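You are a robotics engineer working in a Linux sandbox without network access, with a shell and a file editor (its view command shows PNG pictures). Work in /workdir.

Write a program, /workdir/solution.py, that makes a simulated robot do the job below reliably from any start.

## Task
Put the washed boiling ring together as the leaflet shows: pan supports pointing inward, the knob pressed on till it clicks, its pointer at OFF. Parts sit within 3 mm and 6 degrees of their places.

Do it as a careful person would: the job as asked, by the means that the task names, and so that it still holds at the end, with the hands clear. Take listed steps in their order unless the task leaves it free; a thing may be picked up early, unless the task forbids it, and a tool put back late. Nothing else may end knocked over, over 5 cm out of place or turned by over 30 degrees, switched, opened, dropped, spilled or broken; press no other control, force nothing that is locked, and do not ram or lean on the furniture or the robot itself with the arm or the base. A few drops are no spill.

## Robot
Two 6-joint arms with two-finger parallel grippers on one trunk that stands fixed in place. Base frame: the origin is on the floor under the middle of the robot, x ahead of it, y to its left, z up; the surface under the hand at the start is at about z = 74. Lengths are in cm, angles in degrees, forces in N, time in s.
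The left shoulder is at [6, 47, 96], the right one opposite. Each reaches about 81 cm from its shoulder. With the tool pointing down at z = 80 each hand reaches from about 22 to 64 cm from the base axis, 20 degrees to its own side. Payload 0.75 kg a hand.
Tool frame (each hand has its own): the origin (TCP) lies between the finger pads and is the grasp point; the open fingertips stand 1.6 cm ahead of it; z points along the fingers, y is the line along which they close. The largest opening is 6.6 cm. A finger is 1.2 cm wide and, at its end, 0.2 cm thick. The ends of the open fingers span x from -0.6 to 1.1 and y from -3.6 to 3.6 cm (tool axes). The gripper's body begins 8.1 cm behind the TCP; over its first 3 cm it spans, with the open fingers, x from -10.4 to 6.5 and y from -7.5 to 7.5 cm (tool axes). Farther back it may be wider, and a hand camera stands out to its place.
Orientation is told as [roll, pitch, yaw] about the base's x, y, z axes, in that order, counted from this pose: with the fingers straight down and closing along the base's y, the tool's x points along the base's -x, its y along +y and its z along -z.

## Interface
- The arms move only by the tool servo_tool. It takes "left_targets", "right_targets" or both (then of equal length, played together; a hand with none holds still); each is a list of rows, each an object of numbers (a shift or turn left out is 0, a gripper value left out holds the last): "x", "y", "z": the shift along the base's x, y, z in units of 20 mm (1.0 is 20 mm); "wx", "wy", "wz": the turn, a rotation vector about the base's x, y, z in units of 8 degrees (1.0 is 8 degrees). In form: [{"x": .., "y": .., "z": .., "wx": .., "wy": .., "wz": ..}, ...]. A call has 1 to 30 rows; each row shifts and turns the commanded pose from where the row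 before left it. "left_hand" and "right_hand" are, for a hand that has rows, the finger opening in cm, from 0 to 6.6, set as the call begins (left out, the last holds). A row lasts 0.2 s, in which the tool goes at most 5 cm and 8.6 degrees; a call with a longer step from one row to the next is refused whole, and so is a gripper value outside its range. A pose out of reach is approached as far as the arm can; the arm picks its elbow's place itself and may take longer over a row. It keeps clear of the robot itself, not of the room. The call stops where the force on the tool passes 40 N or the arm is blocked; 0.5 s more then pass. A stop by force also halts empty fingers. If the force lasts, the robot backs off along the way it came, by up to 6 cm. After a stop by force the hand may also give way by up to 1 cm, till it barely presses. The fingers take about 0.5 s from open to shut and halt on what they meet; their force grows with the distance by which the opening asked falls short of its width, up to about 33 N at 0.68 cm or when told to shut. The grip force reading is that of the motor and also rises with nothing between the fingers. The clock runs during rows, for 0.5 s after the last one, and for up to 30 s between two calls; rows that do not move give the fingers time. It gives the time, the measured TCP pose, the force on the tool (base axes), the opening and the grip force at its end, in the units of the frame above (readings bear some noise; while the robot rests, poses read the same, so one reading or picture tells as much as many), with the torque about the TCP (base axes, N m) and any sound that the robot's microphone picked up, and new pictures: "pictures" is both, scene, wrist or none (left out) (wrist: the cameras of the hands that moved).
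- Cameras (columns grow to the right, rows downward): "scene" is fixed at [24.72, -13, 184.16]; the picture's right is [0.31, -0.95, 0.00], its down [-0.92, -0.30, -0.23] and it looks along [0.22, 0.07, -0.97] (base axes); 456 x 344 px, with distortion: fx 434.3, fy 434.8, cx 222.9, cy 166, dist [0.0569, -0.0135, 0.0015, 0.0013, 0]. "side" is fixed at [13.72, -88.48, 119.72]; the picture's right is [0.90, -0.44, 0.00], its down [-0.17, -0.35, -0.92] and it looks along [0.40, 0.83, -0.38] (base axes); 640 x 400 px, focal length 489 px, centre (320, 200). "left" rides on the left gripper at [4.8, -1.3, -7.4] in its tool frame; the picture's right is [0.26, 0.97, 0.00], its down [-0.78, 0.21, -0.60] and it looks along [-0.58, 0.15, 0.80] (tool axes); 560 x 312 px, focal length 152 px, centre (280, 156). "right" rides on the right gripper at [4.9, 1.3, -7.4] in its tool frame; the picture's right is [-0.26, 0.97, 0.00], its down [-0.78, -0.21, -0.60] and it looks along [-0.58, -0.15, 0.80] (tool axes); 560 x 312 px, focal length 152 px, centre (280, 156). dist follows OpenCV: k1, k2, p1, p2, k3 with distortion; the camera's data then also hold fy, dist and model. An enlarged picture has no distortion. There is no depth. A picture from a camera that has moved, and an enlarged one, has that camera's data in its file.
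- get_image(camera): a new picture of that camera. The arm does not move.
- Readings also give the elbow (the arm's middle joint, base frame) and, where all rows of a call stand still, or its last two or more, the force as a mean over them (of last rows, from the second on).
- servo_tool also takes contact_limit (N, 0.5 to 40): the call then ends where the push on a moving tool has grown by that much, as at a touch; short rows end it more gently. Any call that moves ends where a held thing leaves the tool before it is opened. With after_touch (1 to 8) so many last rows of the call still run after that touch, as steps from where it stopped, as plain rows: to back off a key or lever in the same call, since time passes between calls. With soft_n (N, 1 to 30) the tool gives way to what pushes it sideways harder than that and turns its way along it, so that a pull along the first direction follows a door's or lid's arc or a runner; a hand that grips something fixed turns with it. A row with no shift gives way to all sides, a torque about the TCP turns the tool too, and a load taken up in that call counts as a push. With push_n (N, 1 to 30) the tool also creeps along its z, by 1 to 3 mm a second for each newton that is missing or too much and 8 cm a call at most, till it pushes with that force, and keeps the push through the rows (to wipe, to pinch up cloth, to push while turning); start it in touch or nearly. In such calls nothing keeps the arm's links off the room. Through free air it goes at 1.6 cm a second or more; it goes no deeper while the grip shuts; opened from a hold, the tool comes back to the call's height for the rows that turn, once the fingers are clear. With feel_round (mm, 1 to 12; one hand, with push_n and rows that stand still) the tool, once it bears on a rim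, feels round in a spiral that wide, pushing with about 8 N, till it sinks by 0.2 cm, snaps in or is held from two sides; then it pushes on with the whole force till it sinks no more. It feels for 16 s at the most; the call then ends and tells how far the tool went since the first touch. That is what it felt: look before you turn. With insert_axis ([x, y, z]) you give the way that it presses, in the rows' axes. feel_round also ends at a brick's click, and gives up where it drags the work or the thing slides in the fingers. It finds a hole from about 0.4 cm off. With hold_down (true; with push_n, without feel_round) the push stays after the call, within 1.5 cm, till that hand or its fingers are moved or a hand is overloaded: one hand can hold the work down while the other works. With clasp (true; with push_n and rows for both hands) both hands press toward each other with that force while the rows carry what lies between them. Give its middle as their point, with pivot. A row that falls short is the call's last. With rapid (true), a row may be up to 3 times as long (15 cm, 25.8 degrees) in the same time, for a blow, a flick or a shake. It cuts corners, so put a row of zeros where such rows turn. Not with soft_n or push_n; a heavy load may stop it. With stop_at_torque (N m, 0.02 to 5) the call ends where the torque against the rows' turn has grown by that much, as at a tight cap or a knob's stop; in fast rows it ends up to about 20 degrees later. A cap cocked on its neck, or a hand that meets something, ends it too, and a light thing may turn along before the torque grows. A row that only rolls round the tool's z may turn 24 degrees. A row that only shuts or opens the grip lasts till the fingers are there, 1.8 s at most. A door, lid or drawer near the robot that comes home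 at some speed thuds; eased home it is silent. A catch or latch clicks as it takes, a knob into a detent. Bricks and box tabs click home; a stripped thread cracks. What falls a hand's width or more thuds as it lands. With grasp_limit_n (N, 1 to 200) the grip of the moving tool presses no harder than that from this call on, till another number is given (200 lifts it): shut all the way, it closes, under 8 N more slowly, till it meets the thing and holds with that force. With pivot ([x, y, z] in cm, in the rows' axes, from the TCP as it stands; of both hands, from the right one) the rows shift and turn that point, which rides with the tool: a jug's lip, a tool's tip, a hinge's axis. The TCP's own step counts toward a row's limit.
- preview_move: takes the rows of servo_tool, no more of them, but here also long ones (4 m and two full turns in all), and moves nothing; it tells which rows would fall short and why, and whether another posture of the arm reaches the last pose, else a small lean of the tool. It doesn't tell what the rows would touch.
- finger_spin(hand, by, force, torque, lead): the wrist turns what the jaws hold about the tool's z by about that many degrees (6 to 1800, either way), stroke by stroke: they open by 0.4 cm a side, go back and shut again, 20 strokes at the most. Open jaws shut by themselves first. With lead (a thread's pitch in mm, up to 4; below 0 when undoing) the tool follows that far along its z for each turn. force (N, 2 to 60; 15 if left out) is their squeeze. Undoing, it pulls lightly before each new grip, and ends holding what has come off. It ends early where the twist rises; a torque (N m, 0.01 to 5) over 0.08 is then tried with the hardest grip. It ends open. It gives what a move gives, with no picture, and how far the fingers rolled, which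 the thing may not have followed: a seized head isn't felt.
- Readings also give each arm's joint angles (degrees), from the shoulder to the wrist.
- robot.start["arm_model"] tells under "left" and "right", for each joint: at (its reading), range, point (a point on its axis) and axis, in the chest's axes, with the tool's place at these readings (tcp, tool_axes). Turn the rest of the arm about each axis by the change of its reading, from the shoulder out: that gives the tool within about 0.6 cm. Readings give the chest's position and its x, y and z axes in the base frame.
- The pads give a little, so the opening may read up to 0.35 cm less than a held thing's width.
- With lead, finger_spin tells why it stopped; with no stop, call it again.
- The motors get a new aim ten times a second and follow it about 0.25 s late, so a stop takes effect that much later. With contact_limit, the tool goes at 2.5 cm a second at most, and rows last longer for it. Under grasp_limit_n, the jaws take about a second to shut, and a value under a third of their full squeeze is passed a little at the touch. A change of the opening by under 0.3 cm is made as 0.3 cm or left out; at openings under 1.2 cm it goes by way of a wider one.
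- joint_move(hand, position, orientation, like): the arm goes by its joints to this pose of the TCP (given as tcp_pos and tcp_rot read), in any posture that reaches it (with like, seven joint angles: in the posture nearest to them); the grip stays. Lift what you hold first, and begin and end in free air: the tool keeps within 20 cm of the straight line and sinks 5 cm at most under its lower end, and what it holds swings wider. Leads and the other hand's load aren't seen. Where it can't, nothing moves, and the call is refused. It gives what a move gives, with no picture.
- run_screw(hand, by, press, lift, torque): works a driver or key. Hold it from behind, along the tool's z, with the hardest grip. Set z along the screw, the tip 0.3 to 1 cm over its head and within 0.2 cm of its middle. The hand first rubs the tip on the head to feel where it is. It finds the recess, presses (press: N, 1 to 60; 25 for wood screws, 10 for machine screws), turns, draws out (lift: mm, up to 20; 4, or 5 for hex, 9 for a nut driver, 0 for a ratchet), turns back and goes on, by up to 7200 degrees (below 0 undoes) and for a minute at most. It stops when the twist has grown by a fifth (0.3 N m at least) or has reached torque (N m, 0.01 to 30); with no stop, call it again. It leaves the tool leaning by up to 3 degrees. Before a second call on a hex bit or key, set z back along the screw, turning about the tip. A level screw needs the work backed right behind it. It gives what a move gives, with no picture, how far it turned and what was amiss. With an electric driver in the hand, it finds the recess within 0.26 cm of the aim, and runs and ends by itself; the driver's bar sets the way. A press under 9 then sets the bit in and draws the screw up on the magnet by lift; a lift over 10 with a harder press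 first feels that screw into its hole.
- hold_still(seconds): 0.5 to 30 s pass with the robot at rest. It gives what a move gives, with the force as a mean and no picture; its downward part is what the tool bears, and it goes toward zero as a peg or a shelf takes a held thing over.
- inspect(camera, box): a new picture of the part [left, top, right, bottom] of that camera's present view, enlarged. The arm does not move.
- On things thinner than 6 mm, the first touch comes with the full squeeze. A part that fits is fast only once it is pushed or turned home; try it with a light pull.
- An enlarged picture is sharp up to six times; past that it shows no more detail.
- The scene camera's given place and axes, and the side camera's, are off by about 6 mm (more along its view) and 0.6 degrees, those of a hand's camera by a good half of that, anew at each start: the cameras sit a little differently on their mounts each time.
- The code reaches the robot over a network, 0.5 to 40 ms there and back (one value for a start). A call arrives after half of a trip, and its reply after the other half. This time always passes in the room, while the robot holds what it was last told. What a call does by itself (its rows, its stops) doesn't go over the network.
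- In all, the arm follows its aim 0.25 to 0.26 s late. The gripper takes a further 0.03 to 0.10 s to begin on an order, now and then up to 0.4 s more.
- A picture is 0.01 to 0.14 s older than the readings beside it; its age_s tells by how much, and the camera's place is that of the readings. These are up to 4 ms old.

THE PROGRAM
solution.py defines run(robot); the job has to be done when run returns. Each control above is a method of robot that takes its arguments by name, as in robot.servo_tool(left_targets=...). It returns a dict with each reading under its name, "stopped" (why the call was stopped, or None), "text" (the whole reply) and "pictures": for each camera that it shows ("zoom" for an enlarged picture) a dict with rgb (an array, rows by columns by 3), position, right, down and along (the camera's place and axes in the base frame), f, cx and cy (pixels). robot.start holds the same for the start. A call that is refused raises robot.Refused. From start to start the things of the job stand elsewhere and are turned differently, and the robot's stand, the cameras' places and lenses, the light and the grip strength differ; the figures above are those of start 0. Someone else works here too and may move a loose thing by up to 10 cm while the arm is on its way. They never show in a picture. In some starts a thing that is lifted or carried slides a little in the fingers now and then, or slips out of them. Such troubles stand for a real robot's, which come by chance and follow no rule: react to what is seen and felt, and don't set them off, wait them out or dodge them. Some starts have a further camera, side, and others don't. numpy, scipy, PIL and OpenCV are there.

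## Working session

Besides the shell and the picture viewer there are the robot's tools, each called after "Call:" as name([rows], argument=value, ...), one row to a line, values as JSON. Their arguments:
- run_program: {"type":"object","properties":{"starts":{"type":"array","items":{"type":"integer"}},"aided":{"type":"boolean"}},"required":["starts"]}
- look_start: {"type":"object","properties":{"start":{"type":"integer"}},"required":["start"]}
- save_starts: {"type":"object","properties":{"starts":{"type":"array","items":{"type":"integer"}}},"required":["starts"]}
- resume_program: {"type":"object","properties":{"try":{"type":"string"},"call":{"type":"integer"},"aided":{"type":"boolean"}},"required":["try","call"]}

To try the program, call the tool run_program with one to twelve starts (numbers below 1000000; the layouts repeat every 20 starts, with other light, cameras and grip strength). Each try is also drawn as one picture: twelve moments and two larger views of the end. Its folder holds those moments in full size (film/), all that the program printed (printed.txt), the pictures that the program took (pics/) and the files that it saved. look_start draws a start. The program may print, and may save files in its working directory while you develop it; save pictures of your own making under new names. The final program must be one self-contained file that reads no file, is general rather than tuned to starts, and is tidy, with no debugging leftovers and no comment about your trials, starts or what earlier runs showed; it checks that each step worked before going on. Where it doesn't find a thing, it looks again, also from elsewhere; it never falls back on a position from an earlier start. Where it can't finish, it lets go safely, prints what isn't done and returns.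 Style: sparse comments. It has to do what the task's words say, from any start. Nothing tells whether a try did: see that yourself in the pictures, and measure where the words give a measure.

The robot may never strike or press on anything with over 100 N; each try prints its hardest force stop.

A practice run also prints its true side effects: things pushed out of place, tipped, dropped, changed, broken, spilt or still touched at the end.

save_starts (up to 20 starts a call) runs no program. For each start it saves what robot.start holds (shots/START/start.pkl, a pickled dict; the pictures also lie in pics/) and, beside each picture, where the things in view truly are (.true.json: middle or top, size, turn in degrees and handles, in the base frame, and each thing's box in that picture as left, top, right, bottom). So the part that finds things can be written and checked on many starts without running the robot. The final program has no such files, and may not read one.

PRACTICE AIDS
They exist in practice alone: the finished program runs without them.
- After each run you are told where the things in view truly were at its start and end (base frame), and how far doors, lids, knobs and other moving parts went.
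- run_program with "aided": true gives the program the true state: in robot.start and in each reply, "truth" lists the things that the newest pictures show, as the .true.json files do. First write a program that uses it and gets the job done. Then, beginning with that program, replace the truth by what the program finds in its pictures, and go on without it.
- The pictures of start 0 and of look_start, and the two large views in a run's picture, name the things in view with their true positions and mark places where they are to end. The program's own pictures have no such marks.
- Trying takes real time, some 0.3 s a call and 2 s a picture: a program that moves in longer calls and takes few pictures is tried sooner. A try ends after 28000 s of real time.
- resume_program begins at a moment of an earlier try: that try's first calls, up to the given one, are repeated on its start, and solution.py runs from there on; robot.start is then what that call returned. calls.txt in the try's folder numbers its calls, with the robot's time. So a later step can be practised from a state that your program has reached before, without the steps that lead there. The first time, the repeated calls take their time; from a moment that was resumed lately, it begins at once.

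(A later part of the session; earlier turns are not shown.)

```bash
cd /workdir; cat src/d_fit.py src/e_kin.py src/f_arm.py
```

```text
# ---------------------------------------------------------------- fitting

class Picture:
    """A picture without distortion, with what the fitting needs of it."""

    def __init__(self, data):
        self.rgb, self.f = np.ascontiguousarray(data['rgb']), data['f']
        self.centre = np.array([data['cx'], data['cy']]) - .5
        self.size = np.array(self.rgb.shape[1::-1])
        axes = np.column_stack([data['right'], data['down'], data['along']])
        self.camera = pose(data['position'], Rotation.from_matrix(axes).as_matrix())
        self.smooth = cv2.GaussianBlur(np.sqrt(self.rgb.astype(np.float32) + 12) * 20, (0, 0), .8)
        self.noise = max(.9, float(np.median(norm(np.diff(self.smooth[::3], axis=1)))))
        self._near, self.usable = None, np.ones(self.rgb.shape[:2], np.float32)

    def pixel(self, points):
        return self.f * points[..., :2] / np.maximum(points[..., 2:], 1e-3) + self.centre

    def inside(self, uv, margin=3):
        return ((uv > margin) & (uv < self.size - 1 - margin)).all(-1)

    def strength(self, gradient):
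        excess = np.maximum(gradient - 1.3 * self.noise, 0)
        return excess / (excess + 2.5 * self.noise)

    def near(self):
        """For eight directions and three widths: how near to each pixel an edge of that direction runs."""
        if self._near is None:
            image = cv2.GaussianBlur(self.smooth, (0, 0), .7)
            gx, gy = (cv2.Sobel(image, -1, a, 1 - a, scale=1 / 8) for a in (1, 0))
            xx, xy, yy = (gx * gx).sum(2), (gx * gy).sum(2), (gy * gy).sum(2)
            angle, size = np.arctan2(2 * xy, xx - yy), np.sqrt(xx + yy)
            power = self.strength(1.5 * size) * (size >= cv2.blur(size, (5, 5)))
            maps = np.zeros((3, 8) + size.shape, np.float32)
            for k in range(8):
                part = power * np.maximum(np.cos(angle - k * np.pi / 4), 0) ** 2
                for level, w in enumerate((3, 7, 13)):
                    wide = cv2.dilate(part, np.ones((w, w), np.uint8))
                    maps[level, k] = cv2.blur(wide, (w, w)) - .7 * cv2.blur(wide, (3 * w + 8,) * 2)
            self._near = maps
        return self._near

    def read(self, maps, points, *index):
        """The maps' values where these points show, zero outside the picture."""
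        uv = self.pixel(points)
        u, v = np.moveaxis((uv + .5).clip(0, self.size - 1).astype(int), -1, 0)
        return maps[(*index, v, u)] * self.inside(uv, 0)

    def nearness(self, points, normals, level):
        way = np.round(np.arctan2(normals[:, 1], normals[:, 0]) * 8 / np.pi).astype(int) % 8
        return self.read(self.near(), points, level, way)

    def without(self, things, screens):
        """A copy in which the edges of these things, posed in the camera's frame, don't count."""
        rest = copy.copy(self)
        rest.usable = self.usable.copy()
        for _, points, _ in samples([self], things, np.eye(4), screens, 2):
            for u, v in self.pixel(points).round().astype(int).tolist():
                cv2.circle(rest.usable, (u, v), 2, 0, -1)
        return rest

    def crossings(self, uv, normal, reach):
        """Places and strengths of the edges that cross each normal, and which points are of use."""
        s = np.arange(-reach - 2, reach + 3)
        total = 0
        for side in (-1.5, 0, 1.5):
            m = (uv + side * normal[:, ::-1] * [-1, 1])[:, None] + s[:, None] * normal[:, None]
            total = total + cv2.remap(self.smooth, m.astype(np.float32), None, cv2.INTER_LINEAR,
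                                      borderMode=cv2.BORDER_REPLICATE)
        g = norm(total[:, 2:] - total[:, :-2]) / 6
        a, b, c = g[:, :-2], g[:, 1:-1], g[:, 2:]
        peak = (b > a) & (b >= c)
        usable = cv2.remap(self.usable, (uv[:, None] + s[2:-2, None] * normal[:, None]).astype(np.float32), None,
                           cv2.INTER_NEAREST)
        return (s[2:-2] + peak * (c - a) / (2 * (2 * b - a - c) + 1e-6), peak * self.strength(b) * usable,
                usable[:, reach] > 0)


def samples(pictures, things, T, screens, spacing):
    """For each picture, sharpest first: the visible edge points that no sharper one shows, and their normals."""
    eye, f = inv(T)[:3, 3], pictures[0].f
    points, tangents = edge_points(things, eye, lambda q: spacing * norm(q - eye) / f)
    seen = apply(T, points)
    shown = [p.inside(p.pixel(seen)) & (seen[:, 2] > 2) for p in pictures]
    free = np.any(shown, 0)
    free[free] = ~hidden(things, points[free], eye)
    free[free] = ~hidden(screens, seen[free], np.zeros(3))
    for picture, inside in zip(pictures, shown):
        uv = picture.pixel(seen)
        t = (picture.pixel(seen + .01 * tangents @ T[:3, :3].T) - uv) * norm(seen)[:, None] * 100 / picture.f
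        take = free & inside & (norm(t) > .25) & (np.random.RandomState(0).rand(len(uv)) < norm(t) * picture.f / f)
        free &= ~inside
        if take.any():
            yield picture, points[take], t[take, ::-1] * [-1, 1] / norm(t[take])[:, None]


class Fit:
    """Fits the pose, in the camera's frame, of a rigid group of things; screens only hide parts of it."""

    def __init__(self, pictures, things, guess, cov, screens=(), tries=3):
        self.pictures = sorted(pictures, key=lambda p: -p.f)
        self.things, self.screens, self.guess, self.prior = things, list(screens), guess, np.linalg.inv(cov)
        starts = [guess] + (self.search(cov, tries) if tries else [])
        results = [self.refine(T, (3, 1.6), 7) for T in starts]
        best = max(results, key=lambda r: r[0])[1]
        _, self.pose, self.cov, hits = self.refine(best, (1.6, 1.1, .9), 4)
        self.count = len(hits)
        self.match, self.quality = (hits > .2).sum() / (len(hits) + 1), hits.sum() / (len(hits) + 1)

    def search(self, cov, keep):
        """Draws poses around the guess and narrows down on the best."""
        rng = np.random.RandomState(1)
        sets = list(samples(self.pictures, self.things, self.guess, self.screens, 8))
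        total = sum(len(p) for _, p, _ in sets)
        if total < 10:
            return []
        sets = [(pic, p[::1 + total // 250], n[::1 + total // 250]) for pic, p, n in sets]
        root = np.linalg.cholesky(cov)
        draws = rng.randn(3000, 6) * 1.2
        for level, count, width in ((2, 60, .3), (2, 40, .16), (1, 30, .08), (1, 20, .04), (0, 0, 0)):
            steps = draws @ root.T
            R, t = self.guess[:3, :3] @ turn(steps[:, 3:]), apply(self.guess, steps[:, :3])
            score = 0
            for picture, points, normal in sets:
                score = score + picture.nearness(points @ R.transpose(0, 2, 1) + t[:, None], normal, level).sum(1)
            score = score / sum(len(p) for _, p, _ in sets) - .001 * (draws ** 2).sum(1)
            draws = draws[np.argsort(-score)]
            if count:
                jitter = rng.randn(900, 6) * width * rng.choice([.5, 1, 2], (900, 1))
                draws = np.vstack([draws[:count], draws[np.arange(900) % count] + jitter])
        chosen = []
        for d in draws[:150]:
            if len(chosen) < keep and all(norm(d - c) > .5 for c in chosen):
                chosen.append(d)
        return [self.guess @ nudge(root @ d) for d in chosen]

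    def refine(self, T, widths, spacing):
        for width in widths:
            found = []
            for picture, points, normal in samples(self.pictures, self.things, T, self.screens, spacing):
                seen = apply(T, points)
                slope = np.c_[normal, -(normal * seen[:, :2]).sum(1) / seen[:, 2]] * picture.f / seen[:, 2:]
                slope = slope @ T[:3, :3]
                found.append((np.c_[slope, np.cross(points, slope)],
                              *picture.crossings(picture.pixel(seen), normal, int(3 * width + 1))))
            if not found:
                return -np.inf, T, np.linalg.inv(self.prior), np.zeros(0)
            J, places, power, usable = (np.concatenate(a) for a in zip(*found))
            off, step = change(self.guess, T), np.zeros(6)
            share = spacing / 12 / (1 + len(J) * spacing / 2500)
            for _ in range(8):
                kernel = power * np.exp(-.5 * ((places - (J @ step)[:, None]) / width) ** 2)
                mass = kernel.sum(1)
                weight = share * mass ** 2 / (mass ** 2 + .1) / (.6 * width) ** 2
                information = J.T @ (weight[:, None] * J) + self.prior
                target = (kernel * places).sum(1) / (mass + 1e-9)
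                step = np.linalg.solve(information, J.T @ (weight * target) - self.prior @ off)
            T = T @ nudge(step)
        best = kernel.max(1)[usable]
        value = share * 2 * (best - .15).sum() - .5 * (off + step) @ self.prior @ (off + step)
        return value, T, np.linalg.inv(information), best



def best_fit(pictures, things, guess, covs, screens, tries=3):
    """The fit under the first, narrow covariance, unless one under a wider one is clearly better."""
    fit, *wider = (Fit(pictures, things, guess, cov, screens, 3 if i else tries) for i, cov in enumerate(covs))
    return next((other for other in wider if other.quality > fit.quality + .05), fit)

# ---------------------------------------------------------------- kinematics

UPPER_ARM, FOREARM, HAND = np.array([5.96, 30.]), 30., 19.98
SIDE = {'left': 1, 'right': -1}
LIMITS = np.array([[-175, -104, 2, -175, -105, -175], [175, 70, 178, 175, 126, 175]]) * DEG
AXES = np.array([UP, [0, 1, 0], [0, 1, 0], UP, [0, 1, 0], UP])


def shoulder(hand):
    return np.array([6., 47. * SIDE[hand], 96.])


def forward(hand, q):
    """The tool's pose and its Jacobian (base axes); every joint counts right-handed."""
    links = [0 * UP, 0 * UP, [UPPER_ARM[0], 0, UPPER_ARM[1]], FOREARM * UP, 0 * UP, 0 * UP]
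    T, points, axes = pose(shoulder(hand)), [], []
    for link, axis, angle in zip(links, AXES, q):
        T = T @ pose(link, turn(axis * angle))
        points.append(T[:3, 3])
        axes.append(T[:3, :3] @ axis)
    T = T @ pose(HAND * UP)
    return T, np.c_[np.cross(axes, T[:3, 3] - points), axes].T


def joints(hand, T):
    """Joint angles for tool poses (..., 4, 4), and how many cm the wrist could go farther."""
    wrist = T[..., :3, 3] - HAND * T[..., :3, 2] - shoulder(hand)
    upper, lean = norm(UPPER_ARM), np.arctan2(*UPPER_ARM)
    r, z, d = norm(wrist[..., :2]), wrist[..., 2], norm(wrist)
    bend = np.arccos(np.clip((d * d - upper ** 2 - FOREARM ** 2) / (2 * upper * FOREARM), -1, 1))
    q0 = np.arctan2(wrist[..., 1], wrist[..., 0])
    q1 = np.arctan2(r, z) - np.arctan2(FOREARM * np.sin(bend), upper + FOREARM * np.cos(bend)) - lean
    q2 = bend + lean
    arm = turn(q0[..., None] * UP) @ turn((q1 + q2)[..., None] * AXES[1])
    M = np.swapaxes(arm, -1, -2) @ T[..., :3, :3]
    q = np.stack([q0, q1, q2, np.arctan2(M[..., 1, 2], M[..., 0, 2]), np.arccos(M[..., 2, 2].clip(-1, 1)),
                  np.arctan2(M[..., 2, 1], -M[..., 2, 0])], -1)
    lowest = LIMITS[1, 1] + lean
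    low = FOREARM - np.hypot(r - upper * np.sin(lowest), z - upper * np.cos(lowest))
    return q, np.where(np.arctan2(r, z) > lowest, low, upper + FOREARM - d)



# ---------------------------------------------------------------- the arms

PLAY = np.array([.15, .8, .35, .08, .08, .1]) * DEG
SAG = np.array([0, -.9, -.6, 0, 0, 0]) * DEG


class Trouble(Exception):
    """A step didn't work out."""


class Arm:
    """Moves the fingertips by joint angles, making up for the joints' offsets and for their friction."""

    def __init__(self, robot, hand):
        self.robot, self.hand, self.reply = robot, hand, robot.start
        self.offsets, self.bias = np.zeros(6), SAG.copy()
        self.aim = self.read() + self.bias
        self.mount = inv(self.tips()) @ self.picture().camera
        self.wide, self.heard = OPEN, ''
        self.load = self.held = self.source = None

    def read(self):
        rot = Rotation.from_euler('xyz', self.reply[self.hand + '_tcp_rot'], degrees=True).as_matrix()
        return joints(self.hand, pose(self.reply[self.hand + '_tcp_pos'], rot @ TOOL_DOWN))[0]

    def angles(self):
        return self.read() + self.offsets

    def tips(self):
        return forward(self.hand, self.angles())[0] @ TIPS

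    def gap(self):
        return self.reply[self.hand + '_finger_gap']

    def empty(self):
        return self.gap() < .04

    def camera(self):
        return self.tips() @ self.mount

    def picture(self):
        return Picture(self.robot.get_image(camera=self.hand)['pictures'][self.hand])

    def look(self, *groups):
        """The hand's view, with an enlargement of each group of points."""
        self.reply = self.robot.hold_still(seconds=.5)
        whole = self.picture()
        pictures = [whole]
        for points in groups:
            uv = whole.pixel(apply(inv(self.camera()), points)).clip(0, whole.size)
            span = whole.size * np.clip(((np.ptp(uv, axis=0) + 24) / whole.size).max(), .25, .62)
            corner = ((uv.min(0) + uv.max(0) - span) / 2).clip(0, whole.size - span)
            frame = [int(a) for a in np.r_[corner, corner + span]]
            pictures.append(Picture(self.robot.inspect(camera=self.hand, box=frame)['pictures']['zoom']))
        return pictures

    def fingers(self):
        return finger_shapes(self.gap()), inv(self.mount)

    def solve(self, tips):
        return joints(self.hand, tips @ inv(TIPS))[0]

    def send(self, aims, speed=3., gap=None, **options):
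        rows = []
        for aim in aims:
            A, B = forward(self.hand, self.aim)[0], forward(self.hand, aim)[0]
            swing = Rotation.from_matrix(B[:3, :3] @ A[:3, :3].T).as_rotvec() / DEG
            step = np.r_[(B - A)[:3, 3] / 2, swing / 8]
            count = int(max(norm(step[:3]) * 2 / speed, norm(step[3:]))) + 1
            rows += [dict(zip(('x', 'y', 'z', 'wx', 'wy', 'wz'), map(float, step / count)))] * count
            self.aim = aim
        if gap is not None:
            options[self.hand + '_hand'] = float(gap)
        for i in range(0, len(rows), 30):
            self.reply = self.robot.servo_tool(**{self.hand + '_targets': rows[i:i + 30]}, **options)
            self.heard += str(self.reply.get('heard', ''))
            if self.reply['stopped']:
                self.aim = self.read() + self.bias
                raise Trouble(f"the {self.hand} arm stopped: {self.reply['stopped']}")

    def follow(self, path, speed=3., gap=None, touching=False):
        """Goes through these joint angles; a joint that turns back first has its play taken up."""
        start = last = self.read()
        aims, slack, way = [], self.aim - start - self.bias, np.zeros(6)
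        for goal in np.array(path) - self.offsets:
            moving = abs(goal - last) > np.where(slack * (goal - last) < 0, .03 * DEG + .15 * PLAY, .02 * DEG)
            way = np.where(moving, np.sign(goal - last), way)
            slack = np.where(moving, way * PLAY, slack)
            if not aims:
                aims.append(last + self.bias + slack)
            last = np.where(moving, goal, last)
            aims.append(last + self.bias + slack)
        self.send(aims + aims[-1:], speed, gap)
        if not touching:
            now = self.read()
            lag = self.aim - now
            self.bias = np.where(abs(now - start) > .2 * DEG, lag - way * PLAY,
                                 np.clip(self.bias, lag - PLAY, lag + PLAY))

    def line(self, goal, speed=2., touching=False):
        """Goes straight to the goal, as far as the reach allows."""
        start = self.tips()
        step = change(start, goal)
        count = int(max(norm(step[:3]) / 1.5, norm(step[3:]) / (5 * DEG))) + 1
        self.follow([self.solve(in_reach(self.hand, start @ nudge(step * (i + 1) / count))) for i in range(count)],
                    speed, touching=touching)

    def grip(self, gap):
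        self.send([self.aim] * 4, gap=gap)

    def release(self):
        """Opens by stages, so that the load settles without being dragged, and draws back."""
        self.send([self.read() + self.bias])
        for gap in (self.gap() + .35, self.gap() + .9, self.wide):
            self.grip(min(gap, self.wide))
        self.load = None
        self.line(pose(.5 * UP) @ self.tips() @ BACK, .8)

    def shifted(self, aim, shift):
        return joints(self.hand, pose(shift) @ forward(self.hand, aim)[0])[0]

    def feel(self):
        """Feels round for the way in; where the call doesn't end by itself, its push is taken off again."""
        with suppress(Trouble):
            self.send([self.aim] * 5, push_n=8, feel_round=3, insert_axis=[0, 0, -1])
            at_ease = self.read() + self.bias
            self.aim = self.shifted(at_ease, -1.2 * UP)
            self.send([at_ease])

    def clicked(self):
        return 'snap' in self.heard or 'click' in self.heard

    def push_home(self):
        """Pushes down by small steps, giving way sideways, until it clicks; then takes the push off."""
        start = self.aim
        for _ in range(24):
            force = np.array(self.reply[self.hand + '_force'])
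            if self.clicked() or norm(force) > 37:
                break
            self.send([self.shifted(self.aim, [*.01 * force[:2], -.25 if force[2] < 26 else -.12])] * 3)
        self.send([start], .4)

    def trim(self, goal, point):
        """Joint angles that bring this point of the hand to its goal, sparing the joints with much play."""
        q, now = self.angles(), self.tips()
        tool, J = forward(self.hand, q)
        J[:3] += np.cross(J[3:].T, apply(now, point) - tool[:3, 3]).T
        miss = np.r_[apply(goal, point) - apply(now, point), now[:3, :3] @ change(now, goal)[3:]]
        weight = 1 / np.array([.015, .015, .06, .7 * DEG, .7 * DEG, .7 * DEG])
        A = np.vstack([J * weight[:, None], np.diag(1 / (np.array([1, .15, .3, .4, .6, .6]) * DEG))])
        return q + np.linalg.lstsq(A, np.r_[miss * weight, np.zeros(6)], rcond=None)[0]

    def swing(self, point):
        """How this point of the hand moves for each radian of the shoulder's lifting joint."""
        return np.cross(forward(self.hand, self.angles())[1][3:, 1], apply(self.tips(), point) - shoulder(self.hand))

    def settle(self, goal, point=(0, 0, 0), above=0., within=(.07, .15), tries=7):
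        """Brings this point of the hand onto the arc on which the shoulder alone lowers it to its goal."""
        for attempt in range(tries + 1):
            way = self.swing(point)
            height = (apply(self.tips(), point) - apply(goal, point))[2] - above
            aim = pose(way / way[2] * (above + (height if abs(height) < within[1] else 0))) @ goal
            miss = apply(aim, point) - apply(self.tips(), point)
            far = norm(miss) > .5 or norm(change(aim, self.tips())[3:]) > 1.5 * DEG
            if not far and norm(miss) < within[0] * (1 + attempt / 10):
                return True
            if attempt < tries:
                self.follow([self.solve(aim) if far else self.trim(aim, point)], speed=1.)
        return False

    def dip(self, point, level):
        """Lowers this point of the hand to a level by the shoulder alone, which keeps it on its course."""
        step = (level - apply(self.tips(), point)[2]) / self.swing(point)[2] * np.eye(6)[1]
        self.follow([self.angles() + step * t for t in (.33, .67, 1)], touching=True)
```

```bash
cd /workdir; cat src/g_plan.py src/h_scene.py
```

```text
# ---------------------------------------------------------------- planning

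BACK = pose([0, 0, -3.5])
DETOUR = 1.5
TURNS = np.array([pose(yaw=a) for a in range(0, 360, 10)])
Move = namedtuple('Move', 'cost planner hand grip turn end final')

# A support that is out of reach square on is pinched askew; the closing fingers turn it straight.
SKEWS = np.array(box((-20, -10, 0, 10, 20), (0,), range(-45, 46, 15)))
SLANTS = np.array([pose(rot=turn(skew * DEG)) for skew in SKEWS])
SLANT_COST = 2.5 + norm(SKEWS / [10, 1, 15]) ** 2 / 3


class Part:
    """seat: its pose on the body once it is put on; failed: hands and grips with which moving it went wrong."""

    def __init__(self, kind, place):
        self.kind, self.pose, self.seat, self.failed = kind, place, None, []


STAND = Part(Kind('stand', [], [lump(70, 82.3, half=(17.5, 70))], [], [], None, 0, 0, is_round=False), np.eye(4))


def corners(part, place=None):
    return apply(part.pose if place is None else place, part.kind.points)


def alike(a, b, shift=2., angle=30):
    """Whether two parts are of one kind and lie in about the same way."""
    axes = slice(2 * a.kind.is_round, 3)
    return (a.kind is b.kind and norm(apply(a.pose, a.kind.middle) - apply(b.pose, a.kind.middle)) < shift
            and norm((a.pose - b.pose)[:3, axes].T).max() < angle * DEG)


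def placed(parts, shift):
    return [Part(p.kind, shift @ p.pose) for p in parts]


def moved(balls, T):
    centres = balls[:, :3] @ np.swapaxes(T[..., :3, :3], -1, -2) + T[..., None, :3, 3]
    return np.concatenate([centres, balls[:, 3:] + 0 * centres[..., :1]], -1)


def arm_balls(hand, tips, gap):
    """Balls that cover hand and forearm; the first eight lie on the fingers' ends."""
    q = joints(hand, tips @ inv(TIPS))[0]
    elbow = shoulder(hand) + turn(q[..., :1] * UP) @ turn(q[..., 1:2] * AXES[1]) @ [UPPER_ARM[0], 0, UPPER_ARM[1]]
    balls = moved(hand_balls(gap), tips)
    elbow = np.concatenate([elbow, 4 + 0 * elbow[..., :1]], -1)[..., None, :]
    return np.concatenate([balls, balls[..., -1:, :] + np.c_[[.2, .4, .6]] * (elbow - balls[..., -1:, :])], -2)


def clearance(balls, parts):
    """How near any of the balls (..., n, 4) comes to the parts, 6 cm at most."""
    least = np.full(balls.shape[:-1], 6.)
    for part in parts:
        near = norm(balls[..., :3] - apply(part.pose, part.kind.middle)) - balls[..., 3] < part.kind.radius + 6
        for T, half, radius in part.kind.lumps if near.any() else ():
            p = abs(apply(inv(part.pose @ T), balls[near][:, :3])) - half
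            plan = norm(p[:, :2].clip(0)) + p[:, :2].max(1).clip(None, 0) - radius
            p = np.c_[plan, p[:, 2]]
            least[near] = np.minimum(least[near], norm(p.clip(0)) + p.max(1).clip(None, 0) - balls[near][:, 3])
    return least.min(-1)


def gap_between(a, b):
    return min(clearance(moved(a.kind.balls, a.pose), [b]), clearance(moved(b.kind.balls, b.pose), [a]))


def strain(hand, tips):
    """What a pose costs the arm: grows toward the end of its reach and of its wrist's range."""
    q, margin = joints(hand, tips @ inv(TIPS))
    q = q / DEG
    slack = np.stack([(margin - .5) / 1.2, (q[..., 4] - 12) / 6, (118 - q[..., 4]) / 6,
                      (105 - abs(q[..., 3])) / 15, (168 - abs(q[..., 5])) / 5])
    return np.where(slack.min(0) > 0, [2, 1, 1, 1, 1] @ np.exp(-slack.clip(0)), np.inf) + (q[..., 5] / 300) ** 2


def in_reach(hand, tips):
    """The pose, drawn toward the shoulder as far as is needed."""
    tips = tips.copy()
    inward = (shoulder(hand) - tips[:3, 3] + 21 * tips[:3, 2]) * [1, 1, 0]
    for _ in range(150):
        if joints(hand, tips @ inv(TIPS))[1] > .3:
            break
        tips[:3, 3] += .2 * inward / norm(inward)
    return tips


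def free_spots(part, others, body, area):
    """Level places on the deck, or on the table within the area, where the part may rest for a while."""
    kind, rng = part.kind, np.random.RandomState(0)
    rests = kind.rests[:1] if tilt_of(part.pose) < 45 else kind.rests
    count = 400 if kind.is_round else 5000
    spots = np.array([pose([x, y, body[2, 3]], yaw=a) @ rests[i % len(rests)]
                      for i, (x, y, a) in enumerate(rng.uniform([28, -33, 0], [60, 33, 360], (count, 3)))])
    on_deck = (abs(moved(kind.balls, inv(body) @ spots)[..., :2] + [3, 0]) < [15, 12]).all((1, 2))
    spots[~on_deck, 2, 3] += TABLE
    balls = moved(kind.balls, spots)
    inside = (balls[..., :2] @ area[:, :2].T + area[:, 2]).max((1, 2)) < -1
    room = np.minimum(clearance(balls + [0, 0, 1.6, 0], others),
                      clearance(balls, [p for p in others if p.kind is not BODY]))
    return spots[(on_deck | inside) & (room > 1.4)]


class Planner:
    """Works out by which hands, grips and stops on the way a part gets to one of the seats."""

    def __init__(self, part, seats, parts, body, area):
        self.part, self.kind, self.seats, self.body, self.area = part, part.kind, np.array(seats), body, area
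        self.others = [p for p in parts if p is not part]
        self.holds = [(hand, grip) for hand in SIDE for grip in part.kind.grips]
        self.turns = TURNS if part.kind.is_round else TURNS[:1]
        self.extra = np.array([grip.cost + sum(h == hand and norm(change(g.tips, grip.tips)[3:]) < 20 * DEG
                                               for h, g in part.failed) for hand, grip in self.holds])

    def handling(self, hand, grip, places, bottom, seating):
        """What it costs to take or leave the part at each of these places with this hand and grip."""
        tips, table = places @ grip.tips, self.body[2, 3] + TABLE
        rise = self.kind.entry - self.kind.seat + 1.5 if seating else 3
        balls = hand_balls(grip.gap)
        low = tips[:, 2, 3:] + tips[:, 2, :3] @ balls[:, :3].T - balls[:, 3]
        good = np.flatnonzero((low[:, :8].min(1) > bottom) & (low[:, 8:].min(1) > table - .2) & (tips[:, 2, 2] < 0))
        cost = np.full(len(places), np.inf)
        if len(good):
            stages = np.stack([tips[good], tips[good] @ BACK, pose(rise * UP) @ tips[good]])
            cost[good] = (strain(hand, stages.reshape(-1, 4, 4)).reshape(3, -1).max(0)
                          + (np.arccos(-tips[good, 2, 2].clip(-1)) / (50 * DEG)) ** 3)
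            stages, good = stages[:, np.isfinite(cost[good])], good[np.isfinite(cost[good])]
        if len(good):
            balls = arm_balls(hand, stages.reshape(-1, 4, 4), grip.gap)
            ends, rest = balls[:, :8], balls[:, 8:]
            room = np.min([clearance(rest, self.others + [STAND]), (rest @ [0, 0, 1, -1]).min(1) - table + .5,
                           clearance(ends, [p for p in self.others if p.seat is None]) + .2], 0).reshape(3, -1).min(0)
            cost[good] += np.where(room > .3, 2.5 * np.exp(-(room.clip(0) - .3) / .6), np.inf)
            if not seating:
                cost[good] += 4 * (clearance(ends, self.others).reshape(3, -1).min(0) < .1)
        return cost

    def costs(self, holds, places, seating=False):
        """By hold, place and turn of the part about its own axis."""
        turned = (places[:, None] @ self.turns).reshape(-1, 4, 4)
        bottom = moved(self.kind.balls, turned)[..., 2].min(1)
        cost = [self.handling(*hold, turned, bottom, seating) for hold in holds]
        return np.reshape(cost, (len(holds), len(places), len(self.turns)))

    @cached_property
    def relays(self):
        """Spots for a stop on the way, what each hold costs there, and what it costs to go on from each."""
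        spots = free_spots(self.part, self.others, self.body, self.area)[:30 if self.kind.is_round else 1500]
        stays = self.costs(self.holds, spots)
        stay = stays.min(2)
        onward = direct = self.costs(self.holds, self.seats, True).min((1, 2))
        for _ in range(2):
            worth = (stay + (self.extra + onward)[:, None]).min(0) + DETOUR
            onward = np.minimum(direct, (stay + worth).min(1, initial=np.inf))
        return spots, stays, worth

    @cached_property
    def takes(self):
        """For each hold: what it costs to take the part, and the turn of the part that the hand aims at."""
        found, bottom = [], corners(self.part)[:, 2].min()
        for (hand, grip), extra in zip(self.holds, self.extra):
            cost, turns = self.handling(hand, grip, self.part.pose @ self.turns, bottom, False), self.turns
            if np.isinf(cost.min()) and self.kind is SUPPORT and grip.width < 1 and tilt_of(self.part.pose) < 10:
                turns = pose(grip.tips[:3, 3]) @ SLANTS @ pose(-grip.tips[:3, 3])
                wide = Grip(grip.tips, grip.width, OPEN)
                cost = self.handling(hand, wide, self.part.pose @ turns, bottom, False) + SLANT_COST
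            found.append((cost.min() + extra, turns[cost.argmin()]))
        return found

    def move(self, relay, hold=None):
        """The best next move: with any hand and grip, or on with the hold that the part is in."""
        holds, takes = ([hold], [(0, ALONE)]) if hold else (self.holds, self.takes)
        places, puts = self.seats, self.costs(holds, self.seats, True)
        if relay:
            spots, stays, worth = self.relays
            stays = self.costs(holds, spots) if hold else stays
            places, puts = np.vstack([places, spots]), np.hstack([puts, stays + worth[:, None]])
        total = np.array([cost for cost, _ in takes])[:, None, None] + puts
        i, j, k = np.unravel_index(total.argmin(), total.shape)
        return Move(total.min(), self, *holds[i], takes[i][1], places[j] @ self.turns[k], j < len(self.seats))


def best_move(planners, hold=None):
    """The cheapest move of any of these parts; stops on the way are weighed only where the direct way is dear."""
    for relay in (False, True):
        move = min((planner.move(relay, hold) for planner in planners), key=lambda m: m.cost)
        if move.cost < (np.inf if relay else DETOUR + .5):
            return move
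    raise Trouble(f'no grip brings the {planners[0].kind.name} to its seat')


# ---------------------------------------------------------------- the view from above

AREA = np.array([[20., -62.], [86., 66.]])
SCALE = 8.


def overhead(robot, name, table, camera=None):
    """What a camera would show if it looked straight down, pieced together from enlargements."""
    whole = Picture(robot.get_image(camera=name)['pictures'][name])
    camera = whole.camera if camera is None else camera
    eye = camera[:3, 3]
    size = ((AREA[1] - AREA[0])[::-1] * SCALE).astype(int)
    centre = (AREA[1] - eye[:2])[::-1] * SCALE
    u, v = np.meshgrid(np.arange(size[0]) + .5, np.arange(size[1]) + .5)
    ground = np.dstack([AREA[1, 0] - v / SCALE, AREA[1, 1] - u / SCALE, table + 0 * u])

    def warped(picture):
        uv = picture.pixel(apply(inv(camera), ground)).astype(np.float32)
        rgb = cv2.remap(picture.rgb, uv, None, cv2.INTER_CUBIC, borderMode=cv2.BORDER_REPLICATE)
        return rgb.astype(np.float32), np.minimum(uv, picture.size - 1 - uv).min(2).clip(0, 25), uv

    coarse, shown, uv = warped(whole)
    low, high = uv[shown > 0].min(0), uv[shown > 0].max(0)
    span = whole.size * min(whole.f / (eye[2] - table) / SCALE, .6)
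    corners = [np.linspace(a, max(a, b - s), int((b - a - s) / (.88 * s)) + 2) for a, b, s in zip(low, high, span)]
    total, weights = coarse * 1e-3, np.full(shown.shape, 1e-3)
    for corner in np.stack(np.meshgrid(*corners), -1).reshape(-1, 2):
        if ((uv > corner + .06 * span) & (uv < corner + .94 * span)).all(2).sum() > 500:
            frame = [int(a) for a in np.r_[corner, np.minimum(corner + span, whole.size)].round()]
            tile, weight, _ = warped(Picture(robot.inspect(camera=name, box=frame)['pictures']['zoom']))
            fair = (weight > 0) & (shown > 0) & (tile.max(2) < 245) & (coarse.max(2) < 245)
            total += tile * coarse[fair].mean(0) / tile[fair].mean(0) * weight[..., None]
            weights += weight
    return Picture(dict(rgb=(total / weights[..., None]).clip(0, 255).astype(np.uint8), position=eye,
                        right=[0, -1, 0], down=[-1, 0, 0], along=-UP, f=SCALE * (eye[2] - table),
                        cx=centre[0], cy=centre[1]))


class Survey:
    """Finds things in the view from above."""

    def __init__(self, view):
        self.view, self.eye = view, inv(view.camera)
        rgb = cv2.GaussianBlur(view.rgb.astype(np.float32), (0, 0), 1) + 4
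        r, g, b = (rgb / np.median(rgb[np.ptp(rgb, axis=2) < .25 * rgb.max(2)], 0)).transpose(2, 0, 1)
        warm, red = (((r - b) / r - .25) / .15).clip(0, 1), ((.62 - g / r) / .1).clip(0, 1)
        self.floor = cv2.morphologyEx((cv2.blur(warm, (15, 15)) > .5).astype(np.uint8), cv2.MORPH_OPEN,
                                      np.ones((45, 45), np.uint8))
        top = np.where((self.floor == 0) & (g > .55), g, 1)
        local = cv2.medianBlur((top[::8, ::8] * 100).clip(1, 255).astype(np.uint8), 31)
        dark = ((.85 - g * 100 / cv2.resize(local, g.shape[::-1])) / .2).clip(0, 1)
        self.colours = {'dark': dark * (1 - warm), 'grey': (1 - dark) * (1 - warm),
                        'brass': warm * (1 - red), 'red': warm * red}

    def correct(self, fix):
        self.view.camera = fix @ self.view.camera
        self.eye = inv(self.view.camera)

    def tint(self, kind, points):
        return self.view.read(self.colours[kind.colour], points).mean(-1) if kind.colour else 0

    def outline(self, points):
        mask = np.zeros(self.floor.shape, np.uint8)
        cv2.fillConvexPoly(mask, cv2.convexHull(self.view.pixel(apply(self.eye, points)).astype(np.int32)), 1)
        return mask

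    def candidates(self, kind, rests, level, free, count, block=16, coarse=1):
        """The best places on a grid for a thing that rests in one of these ways on the free part of a level."""
        steps = np.arange(-block / 2, block / 2, .1 + .4 * coarse)
        grid = np.stack(np.meshgrid(steps, steps, 0), -1).reshape(-1, 3)
        found = []
        for middle in box(*(np.arange(a, b - 4, block) + block / 2 for a, b in AREA.T), (level,)):
            shifts = grid[self.view.read(free, apply(self.eye, grid + middle)) > 0]
            for rest in rests if len(shifts) else ():
                T, offset = self.eye @ pose(middle) @ rest, (shifts @ self.eye[:3, :3].T)[:, None]
                for _, points, normals in samples([self.view], [(kind.shapes, ALONE)], T, [], kind.radius + 2):
                    score = self.view.nearness(apply(T, points) + offset, normals, coarse).mean(1)
                    score += .25 * self.tint(kind, apply(T, kind.core) + offset)
                    found += [(score[i], pose(shifts[i] + middle) @ rest) for i in np.argsort(-score)[:12]]
        chosen = []
        for _, T in sorted(found, key=lambda f: -f[0])[:1500]:
            if len(chosen) < count and all(norm(change(C, T) * [1, 1, 1, 3, 3, 3]) > 2 for C in chosen):
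                chosen.append(T)
        return chosen

    def fit(self, kind, guess, cov, beside):
        """A score and the refined place."""
        screens = [(p.kind.shapes, self.eye @ p.pose) for p in beside]
        fit = Fit([self.view], [(kind.shapes, ALONE)], self.eye @ guess, kind.doubt(guess, cov), screens, tries=0)
        place = self.view.camera @ fit.pose
        score = fit.match * min(1, fit.count / 40) + .5 * self.tint(kind, apply(fit.pose, kind.core))
        if kind.colour not in (None, 'grey'):
            shape = self.outline(apply(place, kind.points))
            halo = cv2.dilate(shape, np.ones((25, 25), np.uint8)) > cv2.dilate(shape, np.ones((11, 11), np.uint8))
            score -= .6 * self.colours[kind.colour][halo].sum() / (halo.sum() + 1)
        return score, place

    def body(self, table, fitted):
        """The body's place; fitted are the parts that sit on it."""
        rests = [pose(yaw=a) for a in range(-60, 61, 4)]
        score, place = max((self.fit(BODY, T, spread([.7, .7, 1], .6, 3), placed(fitted, T))
                            for T in self.candidates(BODY, rests, table - TABLE, 1 - self.floor, 4, 64, 2)),
                           key=lambda f: f[0])
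        return place if score > .5 else None

    def parts(self, wanted, body, known, former, refuted):
        """Gives the best fitting places to the wanted kinds, none of them overlapping another or a known thing."""
        deck = self.outline(apply(body, box((-18.9, 13), (-13, 13), (0,))))
        free = 1 - np.max([self.floor] + [self.outline(corners(p)) for p in known if p.kind is not BODY], 0)
        found = []
        for kind in dict.fromkeys(wanted):
            for rest in kind.rests:
                rests = [pose(yaw=a) @ rest for a in range(0, 360, 360 if kind.is_round else 15)]
                for level, mask in ((TABLE, free > deck), (0, free & deck)):
                    usual = rest is kind.rests[0] and level == TABLE
                    for T in self.candidates(kind, rests, body[2, 3] + level, mask, 3 + 4 * usual * wanted.count(kind)):
                        score, place = self.fit(kind, T, spread([.4, .4, .15], .5, 6), known)
                        if all(gap_between(Part(kind, place), other) > -.4 for other in known):
                            found.append((score + .1 * usual, Part(kind, place)))
        for part in former:
            if part.kind in wanted and not any(alike(part, other) for other in known):
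                score, place = self.fit(part.kind, part.pose, spread([.3, .3, .15], 1, 3), known)
                found.append((score + .05, Part(part.kind, place)))
        parts = []
        for score, part in sorted(found, key=lambda f: -f[0]):
            if (score > .9 and [p.kind for p in parts].count(part.kind) < wanted.count(part.kind)
                    and all(gap_between(part, other) > -.4 for other in parts)
                    and not any(alike(part, other) for other in refuted)):
                parts.append(part)
        return parts
```

```bash
cd /workdir; cat dev/dbg.py dev/ba.py dev/truth.py dev/rec.py dev/mk.sh dev/lg.py dev/vw.py dev/eng.py; ls runs | tail -20; df -h /workdir | tail -1
```

```text
# ---- debugging layer
import sys
def _v(a,d=2): return '['+' '.join(f'{x:.{d}f}' for x in a)+']'
def _p(*a): print(*a,flush=True)
def _n(): return f'#{len(_R.log)-1}'
def _lean(g): return round(np.arccos(np.clip(-g.tips[2,2],-1,1))/DEG*(1 if g.tips[2,0]>0 else -1))
_F=Fit.__init__; _fits=[]
def _fit(s,pictures,things,guess,cov,screens=(),tries=3):
    _F(s,pictures,things,guess,cov,screens,tries); _fits.append(s); del _fits[:-4]
    if pictures[0].size[0]<1000:
        nm=lambda sh:next((k.name for k in list(NAMES.values()) if k.shapes is sh),'fingers')
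        s.note=dict(call=len(_R.log)-1,n=len(pictures),things=[(nm(a),b) for a,b in things],screens=[(nm(a),b) for a,b in screens],guess=guess,cov=cov,pose=s.pose,match=s.match,count=s.count,quality=s.quality,gap=_R.last.get(_hand[0]+'_finger_gap'),used=False)
        _R.notes.append(s.note)
Fit.__init__=_fit
_BF=best_fit; _last=[None,'']
def best_fit(pictures,things,guess,covs,screens,tries=3):
    f=_BF(pictures,things,guess,covs,screens,tries); f.note['used']=True; _last[0]=f
    _last[1]=f"{_n()} m={f.match:.2f} n={f.count} q="+'/'.join(f'{x.quality:.2f}' for x in _fits[-len(covs):])+(' WIDE' if len(covs)>1 and f is _fits[-1] else '')+f" d{_v(change(f.guess,f.pose)*[1,1,1,1/DEG,1/DEG,1/DEG],1)}"
    return f
_hand=['left']
def _truth(part,near):
    tp=true_parts(_R.last.get('truth',[])); c=[t for t in tp if t.kind is part.kind]
    if not c or not _B: return ''
    B=[t for t in tp if t.kind is BODY]; B=B[0].pose if B else _B[0]
    mid=lambda k:apply(near,[1.75*(k is SUPPORT),0,{DISH:.9,HEAD:2.5,LARGE:1.1,RING:.43,SMALL:1.7,CAP:.85,SUPPORT:4.15,KNOB:1.1}[k]])
    t=min(c,key=lambda t:norm(apply(inv(B),t.t['centre'])-mid(part.kind))); tc=apply(inv(B),t.t['centre'])
    return f" TRUE c{_v(tc)} err{_v(mid(part.kind)-tc)} tilt {t.t['tilt']}"+('' if part.kind.is_round else f" yaw {wrap(t.t['yaw']+180-yaw_of(B)):.0f}")
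def _desc(T): return f"{_v(T[:3,3])} tilt {tilt_of(T):.1f} yaw {yaw_of(T):.1f}"
def _wrap(cls,name,after=None,before=None):
    f=getattr(cls,name)
    def g(s,*a,**k):
        if before: before(s,*a,**k)
        try: r=f(s,*a,**k)
        except Trouble as e:
            if name.startswith('see') or name=='check': _p(f'   {name} FAILED',_last[1])
            raise
        if after: after(s,r,*a,**k)
        return r
    setattr(cls,name,g)
def _sb(s,r,arm,*a,**k): _p('   body',_last[1])
def _sp(s,r,arm,part,*a,**k): T=inv(s.body.pose)@part.pose; _p('   part',_last[1],_desc(T),_truth(part,T))
def _sl(s,r,arm,pics,body=None,**k):
    T=inv(s.body.pose if body is None else body)@arm.tips()@arm.held
    _p('   load',_last[1],f'gap {arm.gap():.2f}',_desc(T),_truth(arm.load,T))
def _ck(s,r,arm,part,seat): T=inv(s.body.pose)@part.pose; _p('   CHECK',part.kind.name,'OK' if part.seat is not None else 'BAD',_last[1],_desc(T),_truth(part,T))
_wrap(Job,'see_body',_sb); _wrap(Job,'see_part',_sp); _wrap(Job,'see_load',_sl); _wrap(Job,'check',_ck)
_wrap(Arm,'look',before=lambda s,*a,**k:_hand.__setitem__(0,s.hand))
def _st(s,r,goal,point=(0,0,0),*a,**k): r or _p(f'   settle {r} {_n()}',_v(apply(s.tips(),point)-apply(goal,point)))
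_wrap(Arm,'dip',lambda s,r,point,level:_p(f'   dip {_n()} short {apply(s.tips(),point)[2]-level:.2f} F',_v(s.reply[s.hand+'_force'],0)))
_wrap(Arm,'settle',_st)
def _ln(s,r,goal,*a,**k):
    if k.get('touching'): _p(f'   pressed {_n()}',_v((s.tips()-goal)[:3,3]),'F',_v(s.reply[s.hand+'_force'],0))
_wrap(Arm,'line',_ln)
def _sd(s,r,*a,**k):
    x=[l for l in s.reply['text'].split('\n') if 'hear' in l or 'first touch' in l]
    if x: _p('   SAID',_n(),x,'F',_v(s.reply[s.hand+'_force'],0))
_wrap(Arm,'send',_sd)
_wrap(Job,'take',before=lambda s,arm,part,m:_p(f"TAKE {part.kind.name} {arm.hand} lean {_lean(m.grip)} w {m.grip.width:.1f} cost {m.cost:.1f} {'' if m.final else 'RELAY '}"+('SKEW '+_v(change(ALONE,m.turn)[3:]/DEG,0) if not part.kind.is_round and not np.allclose(m.turn,ALONE) else '')+'at',_desc(part.pose),f"{_n()} t={_R.last['time']:.0f}"))
_wrap(Job,'put_on',before=lambda s,arm,seat:_p(' SEAT',_desc(seat),_n()))
_wrap(Job,'lay_down',before=lambda s,arm,place:_p(' LAY',_desc(place),_n()))
_wrap(Job,'calibrate',lambda s,r,arm:_p('CAL',arm.hand,_v(arm.offsets/DEG),_desc(s.body.pose),'true',_desc(_B[0]) if _B else ''))
def _sv(s,r):
    _p('SURVEY',_n(),f"t={_R.last['time']:.0f}",'; '.join(f"{p.kind.name[-7:]} {_v(apply(p.pose,p.kind.middle),1)}"+(f' tilt {tilt_of(p.pose):.0f}' if tilt_of(p.pose)>5 else '') for p in s.parts if p.seat is None))
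_wrap(Job,'survey',_sv)
_wrap(Survey,'parts',lambda s,r,wanted,*a:_p(f'  view {_n()} found {len(r)} of {len(wanted)}'))
def _save(s,*a,**k):
    d=dict(cov=s.cov,body_in_scene=s.body_in_scene,area=s.area,parts=[(p.kind.name,p.pose,p.seat) for p in s.parts],
      arms={h:dict(offsets=a.offsets,bias=a.bias,aim=a.aim,mount=a.mount,wide=a.wide,held=a.held,source=a.source,load=s.parts.index(a.load) if a.load in s.parts else None) for h,a in s.arms.items()})
    _R.notes.append(dict(call=-1,state=_pk.dumps(d),at=len(_R.log)-1))
for _m in ('move_one','recover','put_on'): _wrap(Job,_m,before=_save)
def restore(R,blob):
    d=_pk.loads(blob); s=Job(R); s.cov,s.body_in_scene,s.area=d['cov'],d['body_in_scene'],d['area']
    for n,T,seat in d['parts']: s.parts.append(Part(NAMES[n],T)); s.parts[-1].seat=seat
    s.body=s.parts[0]; s.calibrated=set(s.arms.values())
    for h,a in d['arms'].items():
        s.arms[h].__dict__.update(a); s.arms[h].load=None if a['load'] is None else s.parts[a['load']]
    return s
_run=run
def _main(R): _run(R)
def run(robot):
    global _R,_B
    import traceback
    _R=Recorder(robot); _B=[t.pose for t in true_parts(robot.start.get('truth',[])) if t.kind is BODY]
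    real=sys.stdout; sys.stdout=open('dbg.txt','w'); t0=_tm.process_time()
    try: _main(_R)
    except Exception: print(traceback.format_exc())
    finally: sys.stdout.close(); sys.stdout=real; _R.dump()
    print(''.join(l[:110].rstrip()+'\n' for l in open('dbg.txt') if l.startswith(('Looking','Not put','The boil','Traceback')) or ' BAD ' in l),f'cpu {_tm.process_time()-t0:.0f}')
from eng import *
class V:
    """pictures of one camera pose; T = group pose in camera; build(p)->(things,screens)"""
    def __init__(s,pictures,T,build,cov): s.pics=sorted(pictures,key=lambda p:-p.f); s.T=T; s.T0=T.copy(); s.build=build; s.info=np.linalg.inv(cov)
def bundle(views,p,free,widths=(3,2,1.5,1.2,1,1),sd=.15,sp=4,verbose=True):
    p=dict(p); p0=dict(p); n=len(free)
    for w in widths:
        S=np.eye(n)/sd**2; g=-np.array([p[k]-p0[k] for k in free])/sd**2; back=[]; tot=[]
        for v in views:
            T=v.T; eye=inv(T)[:3,3]; f=v.pics[0].f
            things,screens=v.build(p); step=lambda q:sp*norm(q-eye)/f
            P,Tg=edge_points(things,eye,step)
            D=[]
            for k in free:
                for e in (1e-5,-1e-5,1e-7,-1e-7):
                    Q=edge_points(v.build(dict(p,**{k:p[k]+e}))[0],eye,step)[0]
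                    if Q.shape==P.shape and abs(Q-P).max()<30*abs(e): D.append((Q-P)/e); break
                else: D.append(0*P)
            D=np.stack(D,-1) if n else np.zeros(P.shape+(0,))
            X=apply(T,P); free_=(X[:,2]>2)&np.any([q.inside(q.pixel(X)) for q in v.pics],0)
            free_[free_]=~hidden(things,P[free_],eye); free_[free_]=~hidden(screens,X[free_],np.zeros(3))
            rows=[]
            for q in v.pics:
                uv=q.pixel(X); t=(q.pixel(X+.01*Tg@T[:3,:3].T)-uv)*norm(X)[:,None]*100/q.f
                m=free_&q.inside(uv)&(norm(t)>.25); free_&=~q.inside(uv)
                if not m.any(): continue
                nn=t[m,::-1]*[-1,1]/norm(t[m])[:,None]; x=X[m]
                sl=np.c_[nn,-(nn*x[:,:2]).sum(1)/x[:,2]]*q.f/x[:,2:]@T[:3,:3]
                pl,pw,_=q.crossings(uv[m],nn,int(3*w+1))
                K=pw*np.exp(-.5*(pl/w)**2); ms=K.sum(1); tg=(K*pl).sum(1)/(ms+1e-9)
                rows.append((np.c_[sl,np.cross(P[m],sl)],np.einsum('ni,nik->nk',sl,D[m]),tg,ms**2/(ms**2+.1)*q.f/f,K.max(1)))
            if not rows: back.append(None); continue
            A,B,r,W,km=(np.concatenate(a) for a in zip(*rows)); r=r*1.3
            tot.append(np.mean(km>.2))
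            H=A.T@(W[:,None]*A)+v.info; C=A.T@(W[:,None]*B); a=A.T@(W*r)-v.info@change(v.T0,T); Hi=np.linalg.inv(H)
            S+=B.T@(W[:,None]*B)-C.T@Hi@C; g+=B.T@(W*r)-C.T@Hi@a; back.append((Hi,a,C))
        d=np.linalg.solve(S,g) if n else np.zeros(0)
        for k,x in zip(free,d): p[k]+=x
        for v,b in zip(views,back):
            if b: v.T=v.T@nudge(b[0]@(b[1]-b[2]@d))
    if verbose:
        print('match',np.round(tot,2))
        if n: print(' '.join(f'{k}={p[k]:.3f}({s*1000:.0f})' for k,s in zip(free,np.sqrt(np.diag(np.linalg.inv(S))))))
    return p
def groups(n,hand,tags=None):
    """zoom pictures grouped by stop"""
    out=[]; L=load(n); cur=None
    for i,(name,tag,k,r) in enumerate(L):
        if name in('inspect','get_image'):
            if k['camera']==hand and (tags is None or tag in tags):
                if cur is None: cur=[[],r,i]; out.append(cur)
                cur[0].append(Picture(list(r['pictures'].values())[0]))
        else: cur=None
    return out
NAMES={k.name:k for k in STACK+[SUPPORT,KNOB,BODY]}; NAMES.update({'burner cover ring':RING,'gas knob':KNOB,'boiling ring body':BODY})
def true_parts(truth):
    out=[]
    for t in truth:
        k=NAMES.get(t['name']); c=t['centre']
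        if k is BODY: out.insert(0,Part(k,pose([c[0],c[1],t['foot_top_z'][0]+7],yaw=t['yaw']+90)@pose([2,0,0])))
        elif k: out.append(Part(k,pose([c[0],c[1],t['foot_top_z'][0]],yaw=t['yaw']+180)@pose([-1.75*(k is SUPPORT),0,0])))
        if k: (out[0] if k is BODY else out[-1]).t=t
    return out

import pickle as _pk, time as _tm
np.set_printoptions(precision=2,suppress=True,linewidth=170)
class Recorder:
    """records all calls"""
    def __init__(s,robot):
        s.robot=robot; s.start=robot.start; s.Refused=robot.Refused; s.last=dict(robot.start); s.tag=''; s.log=[('start','',{},robot.start)]; s.notes=[]
    def __getattr__(s,name):
        def f(**k):
            r=getattr(s.robot,name)(**k); s.last.pop('heard',None); s.last.update({a:b for a,b in r.items() if a!='pictures'})
            P={c:dict(p,rgb=None,file=len(s.log)) for c,p in r.get('pictures',{}).items()}
            for c,p in r.get('pictures',{}).items(): P[c]['jpg']=cv2.imencode('.png',p['rgb'])[1]
            s.log.append((name,s.tag,k,dict(s.last,pictures=P))); return r
        return f
    def dump(s): _pk.dump(s.log,open('log.pkl','wb')); _pk.dump(s.notes,open('notes.pkl','wb'))
#!/bin/bash
# usage: mk.sh [extra files]; builds solution.py from src plus the given dev files
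cd /workdir; cat src/*.py > solution.py; for f in "$@"; do cat dev/$f >> solution.py; done
import pickle,cv2,numpy as np,glob
def rundir(n): return glob.glob(f'/workdir/runs/{n}')[0] if isinstance(n,str) else glob.glob(f'/workdir/runs/{int(n):03d}_*')[0]
def load(n): return pickle.load(open(rundir(n)+'/log.pkl','rb'))
def pics(L): 
    return [(i,e[1],c,p,e[3]) for i,e in enumerate(L) for c,p in e[3].get('pictures',{}).items()]
def mosaic(ims,cols,name='a',size=None,scale=1):
    if size is None: size=(int(ims[0].shape[1]*scale),int(ims[0].shape[0]*scale))
    ims=[cv2.resize(i if i.ndim==3 else np.dstack([i]*3),size,interpolation=cv2.INTER_AREA if size[0]<i.shape[1] else cv2.INTER_CUBIC) for i in ims]
    while len(ims)%cols: ims.append(np.zeros_like(ims[0]))
    cv2.imwrite(f'/workdir/v/{name}.png',np.vstack([np.hstack(ims[i:i+cols]) for i in range(0,len(ims),cols)])[...,::-1])
def proj(c,P):
    d=np.asarray(P,float)-c['position']; z=d@c['along']
    return np.stack([c['cx']+c['f']*(d@c['right'])/z,c['cy']+c['f']*(d@c['down'])/z],-1)
def rect(cs,o,ex,ey,xr,yr,s,grid=1):
    xs=np.arange(xr[0],xr[1],1/s); ys=np.arange(yr[1],yr[0],-1/s)
    X,Y=np.meshgrid(xs,ys); P=np.array(o)+X[...,None]*np.array(ex)+Y[...,None]*np.array(ey)
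    out=np.zeros(X.shape+(3,),np.uint8)
    for c in cs:
        uv=(proj(c,P)-0.5).astype(np.float32); h,w=c['rgb'].shape[:2]
        m=(uv[...,0]>0)&(uv[...,0]<w-1)&(uv[...,1]>0)&(uv[...,1]<h-1)
        out[m]=cv2.remap(c['rgb'],uv[...,0],uv[...,1],cv2.INTER_CUBIC)[m]
    for x in np.arange(np.ceil(xr[0]),xr[1],grid):
        for y in np.arange(np.ceil(yr[0]),yr[1],grid):
            cv2.circle(out,(int(round((x-xr[0])*s)),int(round((yr[1]-y)*s))),1,(0,255,255) if x%5 or y%5 else (255,0,0),-1)
    return out
_load=load
def load(n):
    L=_load(n)
    for e in L:
        for p in e[3].get('pictures',{}).values():
            if 'jpg' in p: p['rgb']=cv2.imdecode(p.pop('jpg'),1)
    return L
from eng import *
import sys
exec(open('truth.py').read())
def notes(n): return [N for N in pickle.load(open(rundir(n)+'/notes.pkl','rb')) if N['call']>=0]
def shp(l,gap): return [(finger_shapes(gap) if a=='fingers' else NAMES[a].shapes,b) for a,b in l]
def npics(L,N): 
    c=N['call']; out=[]
    while L[c][0] in('inspect','get_image'): out.insert(0,Picture(list(L[c][3]['pictures'].values())[0])); c-=1
    return out
def draw(L,NS,call,which=-1,raw=False):
    ns=[N for N in NS if N['call']==call and N.get('used',True)]; p=npics(L,dict(call=call))[which]; im=p.rgb.copy()
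    if raw: im=(255*(im/255.)**.6).astype(np.uint8)
    for N,col in zip(ns,[(0,255,0),(255,0,255),(0,255,255)]):
        if not raw: overlay(p,shp(N['things'],N['gap']),N['pose'],shp(N['screens'],N['gap']),col,im)
    cv2.putText(im,str(call),(4,16),0,.55,(255,255,0),2); return im
if __name__=='__main__':
    ims=[]
    for a in sys.argv[1:]:
        if 'start' in a: L=load(a); NS=notes(a)
        else: ims.append(draw(L,NS,int(a.strip('wr')),0 if 'w' in a else -1,'r' in a))
    mosaic(ims,2 if len(ims)<7 else 3,scale=1.3 if len(ims)<7 else .9)
import os,sys
for f in sorted(os.listdir('/workdir/src')):
    if f.endswith('.py'): exec(compile(open('/workdir/src/'+f).read(),f,'exec'))
from lg import *
np.set_printoptions(precision=2,suppress=True,linewidth=170)
def overlay(pic,things,T,screens=(),col=(0,255,0),im=None,sc=1,sp=3):
    if im is None: im=cv2.resize(pic.rgb,None,fx=sc,fy=sc,interpolation=cv2.INTER_CUBIC)
    for _,P,n in samples([pic],things,T,list(screens),sp):
        for u,v in (pic.pixel(apply(T,P))+.5)*sc: im[min(int(v),im.shape[0]-1),min(int(u),im.shape[1]-1)]=col
    return im
def tcp(r,h): return pose(r[h+'_tcp_pos'],Rotation.from_euler('xyz',r[h+'_tcp_rot'],degrees=True).as_matrix()@TOOL_DOWN)
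def fmt(s): return np.r_[s[:3],s[3:]/DEG]
014_start9
015_start0
016_start0
016_start1
016_start2
016_start3
017_start3
018_start1
019_start1
020_start0
020_start5
020_start7
021_start0
022_start7
023_start0
023_start1
023_start2
023_start3
023_start4
023_start5
/dev/vda        252G  2.9G   79G   4% /
```

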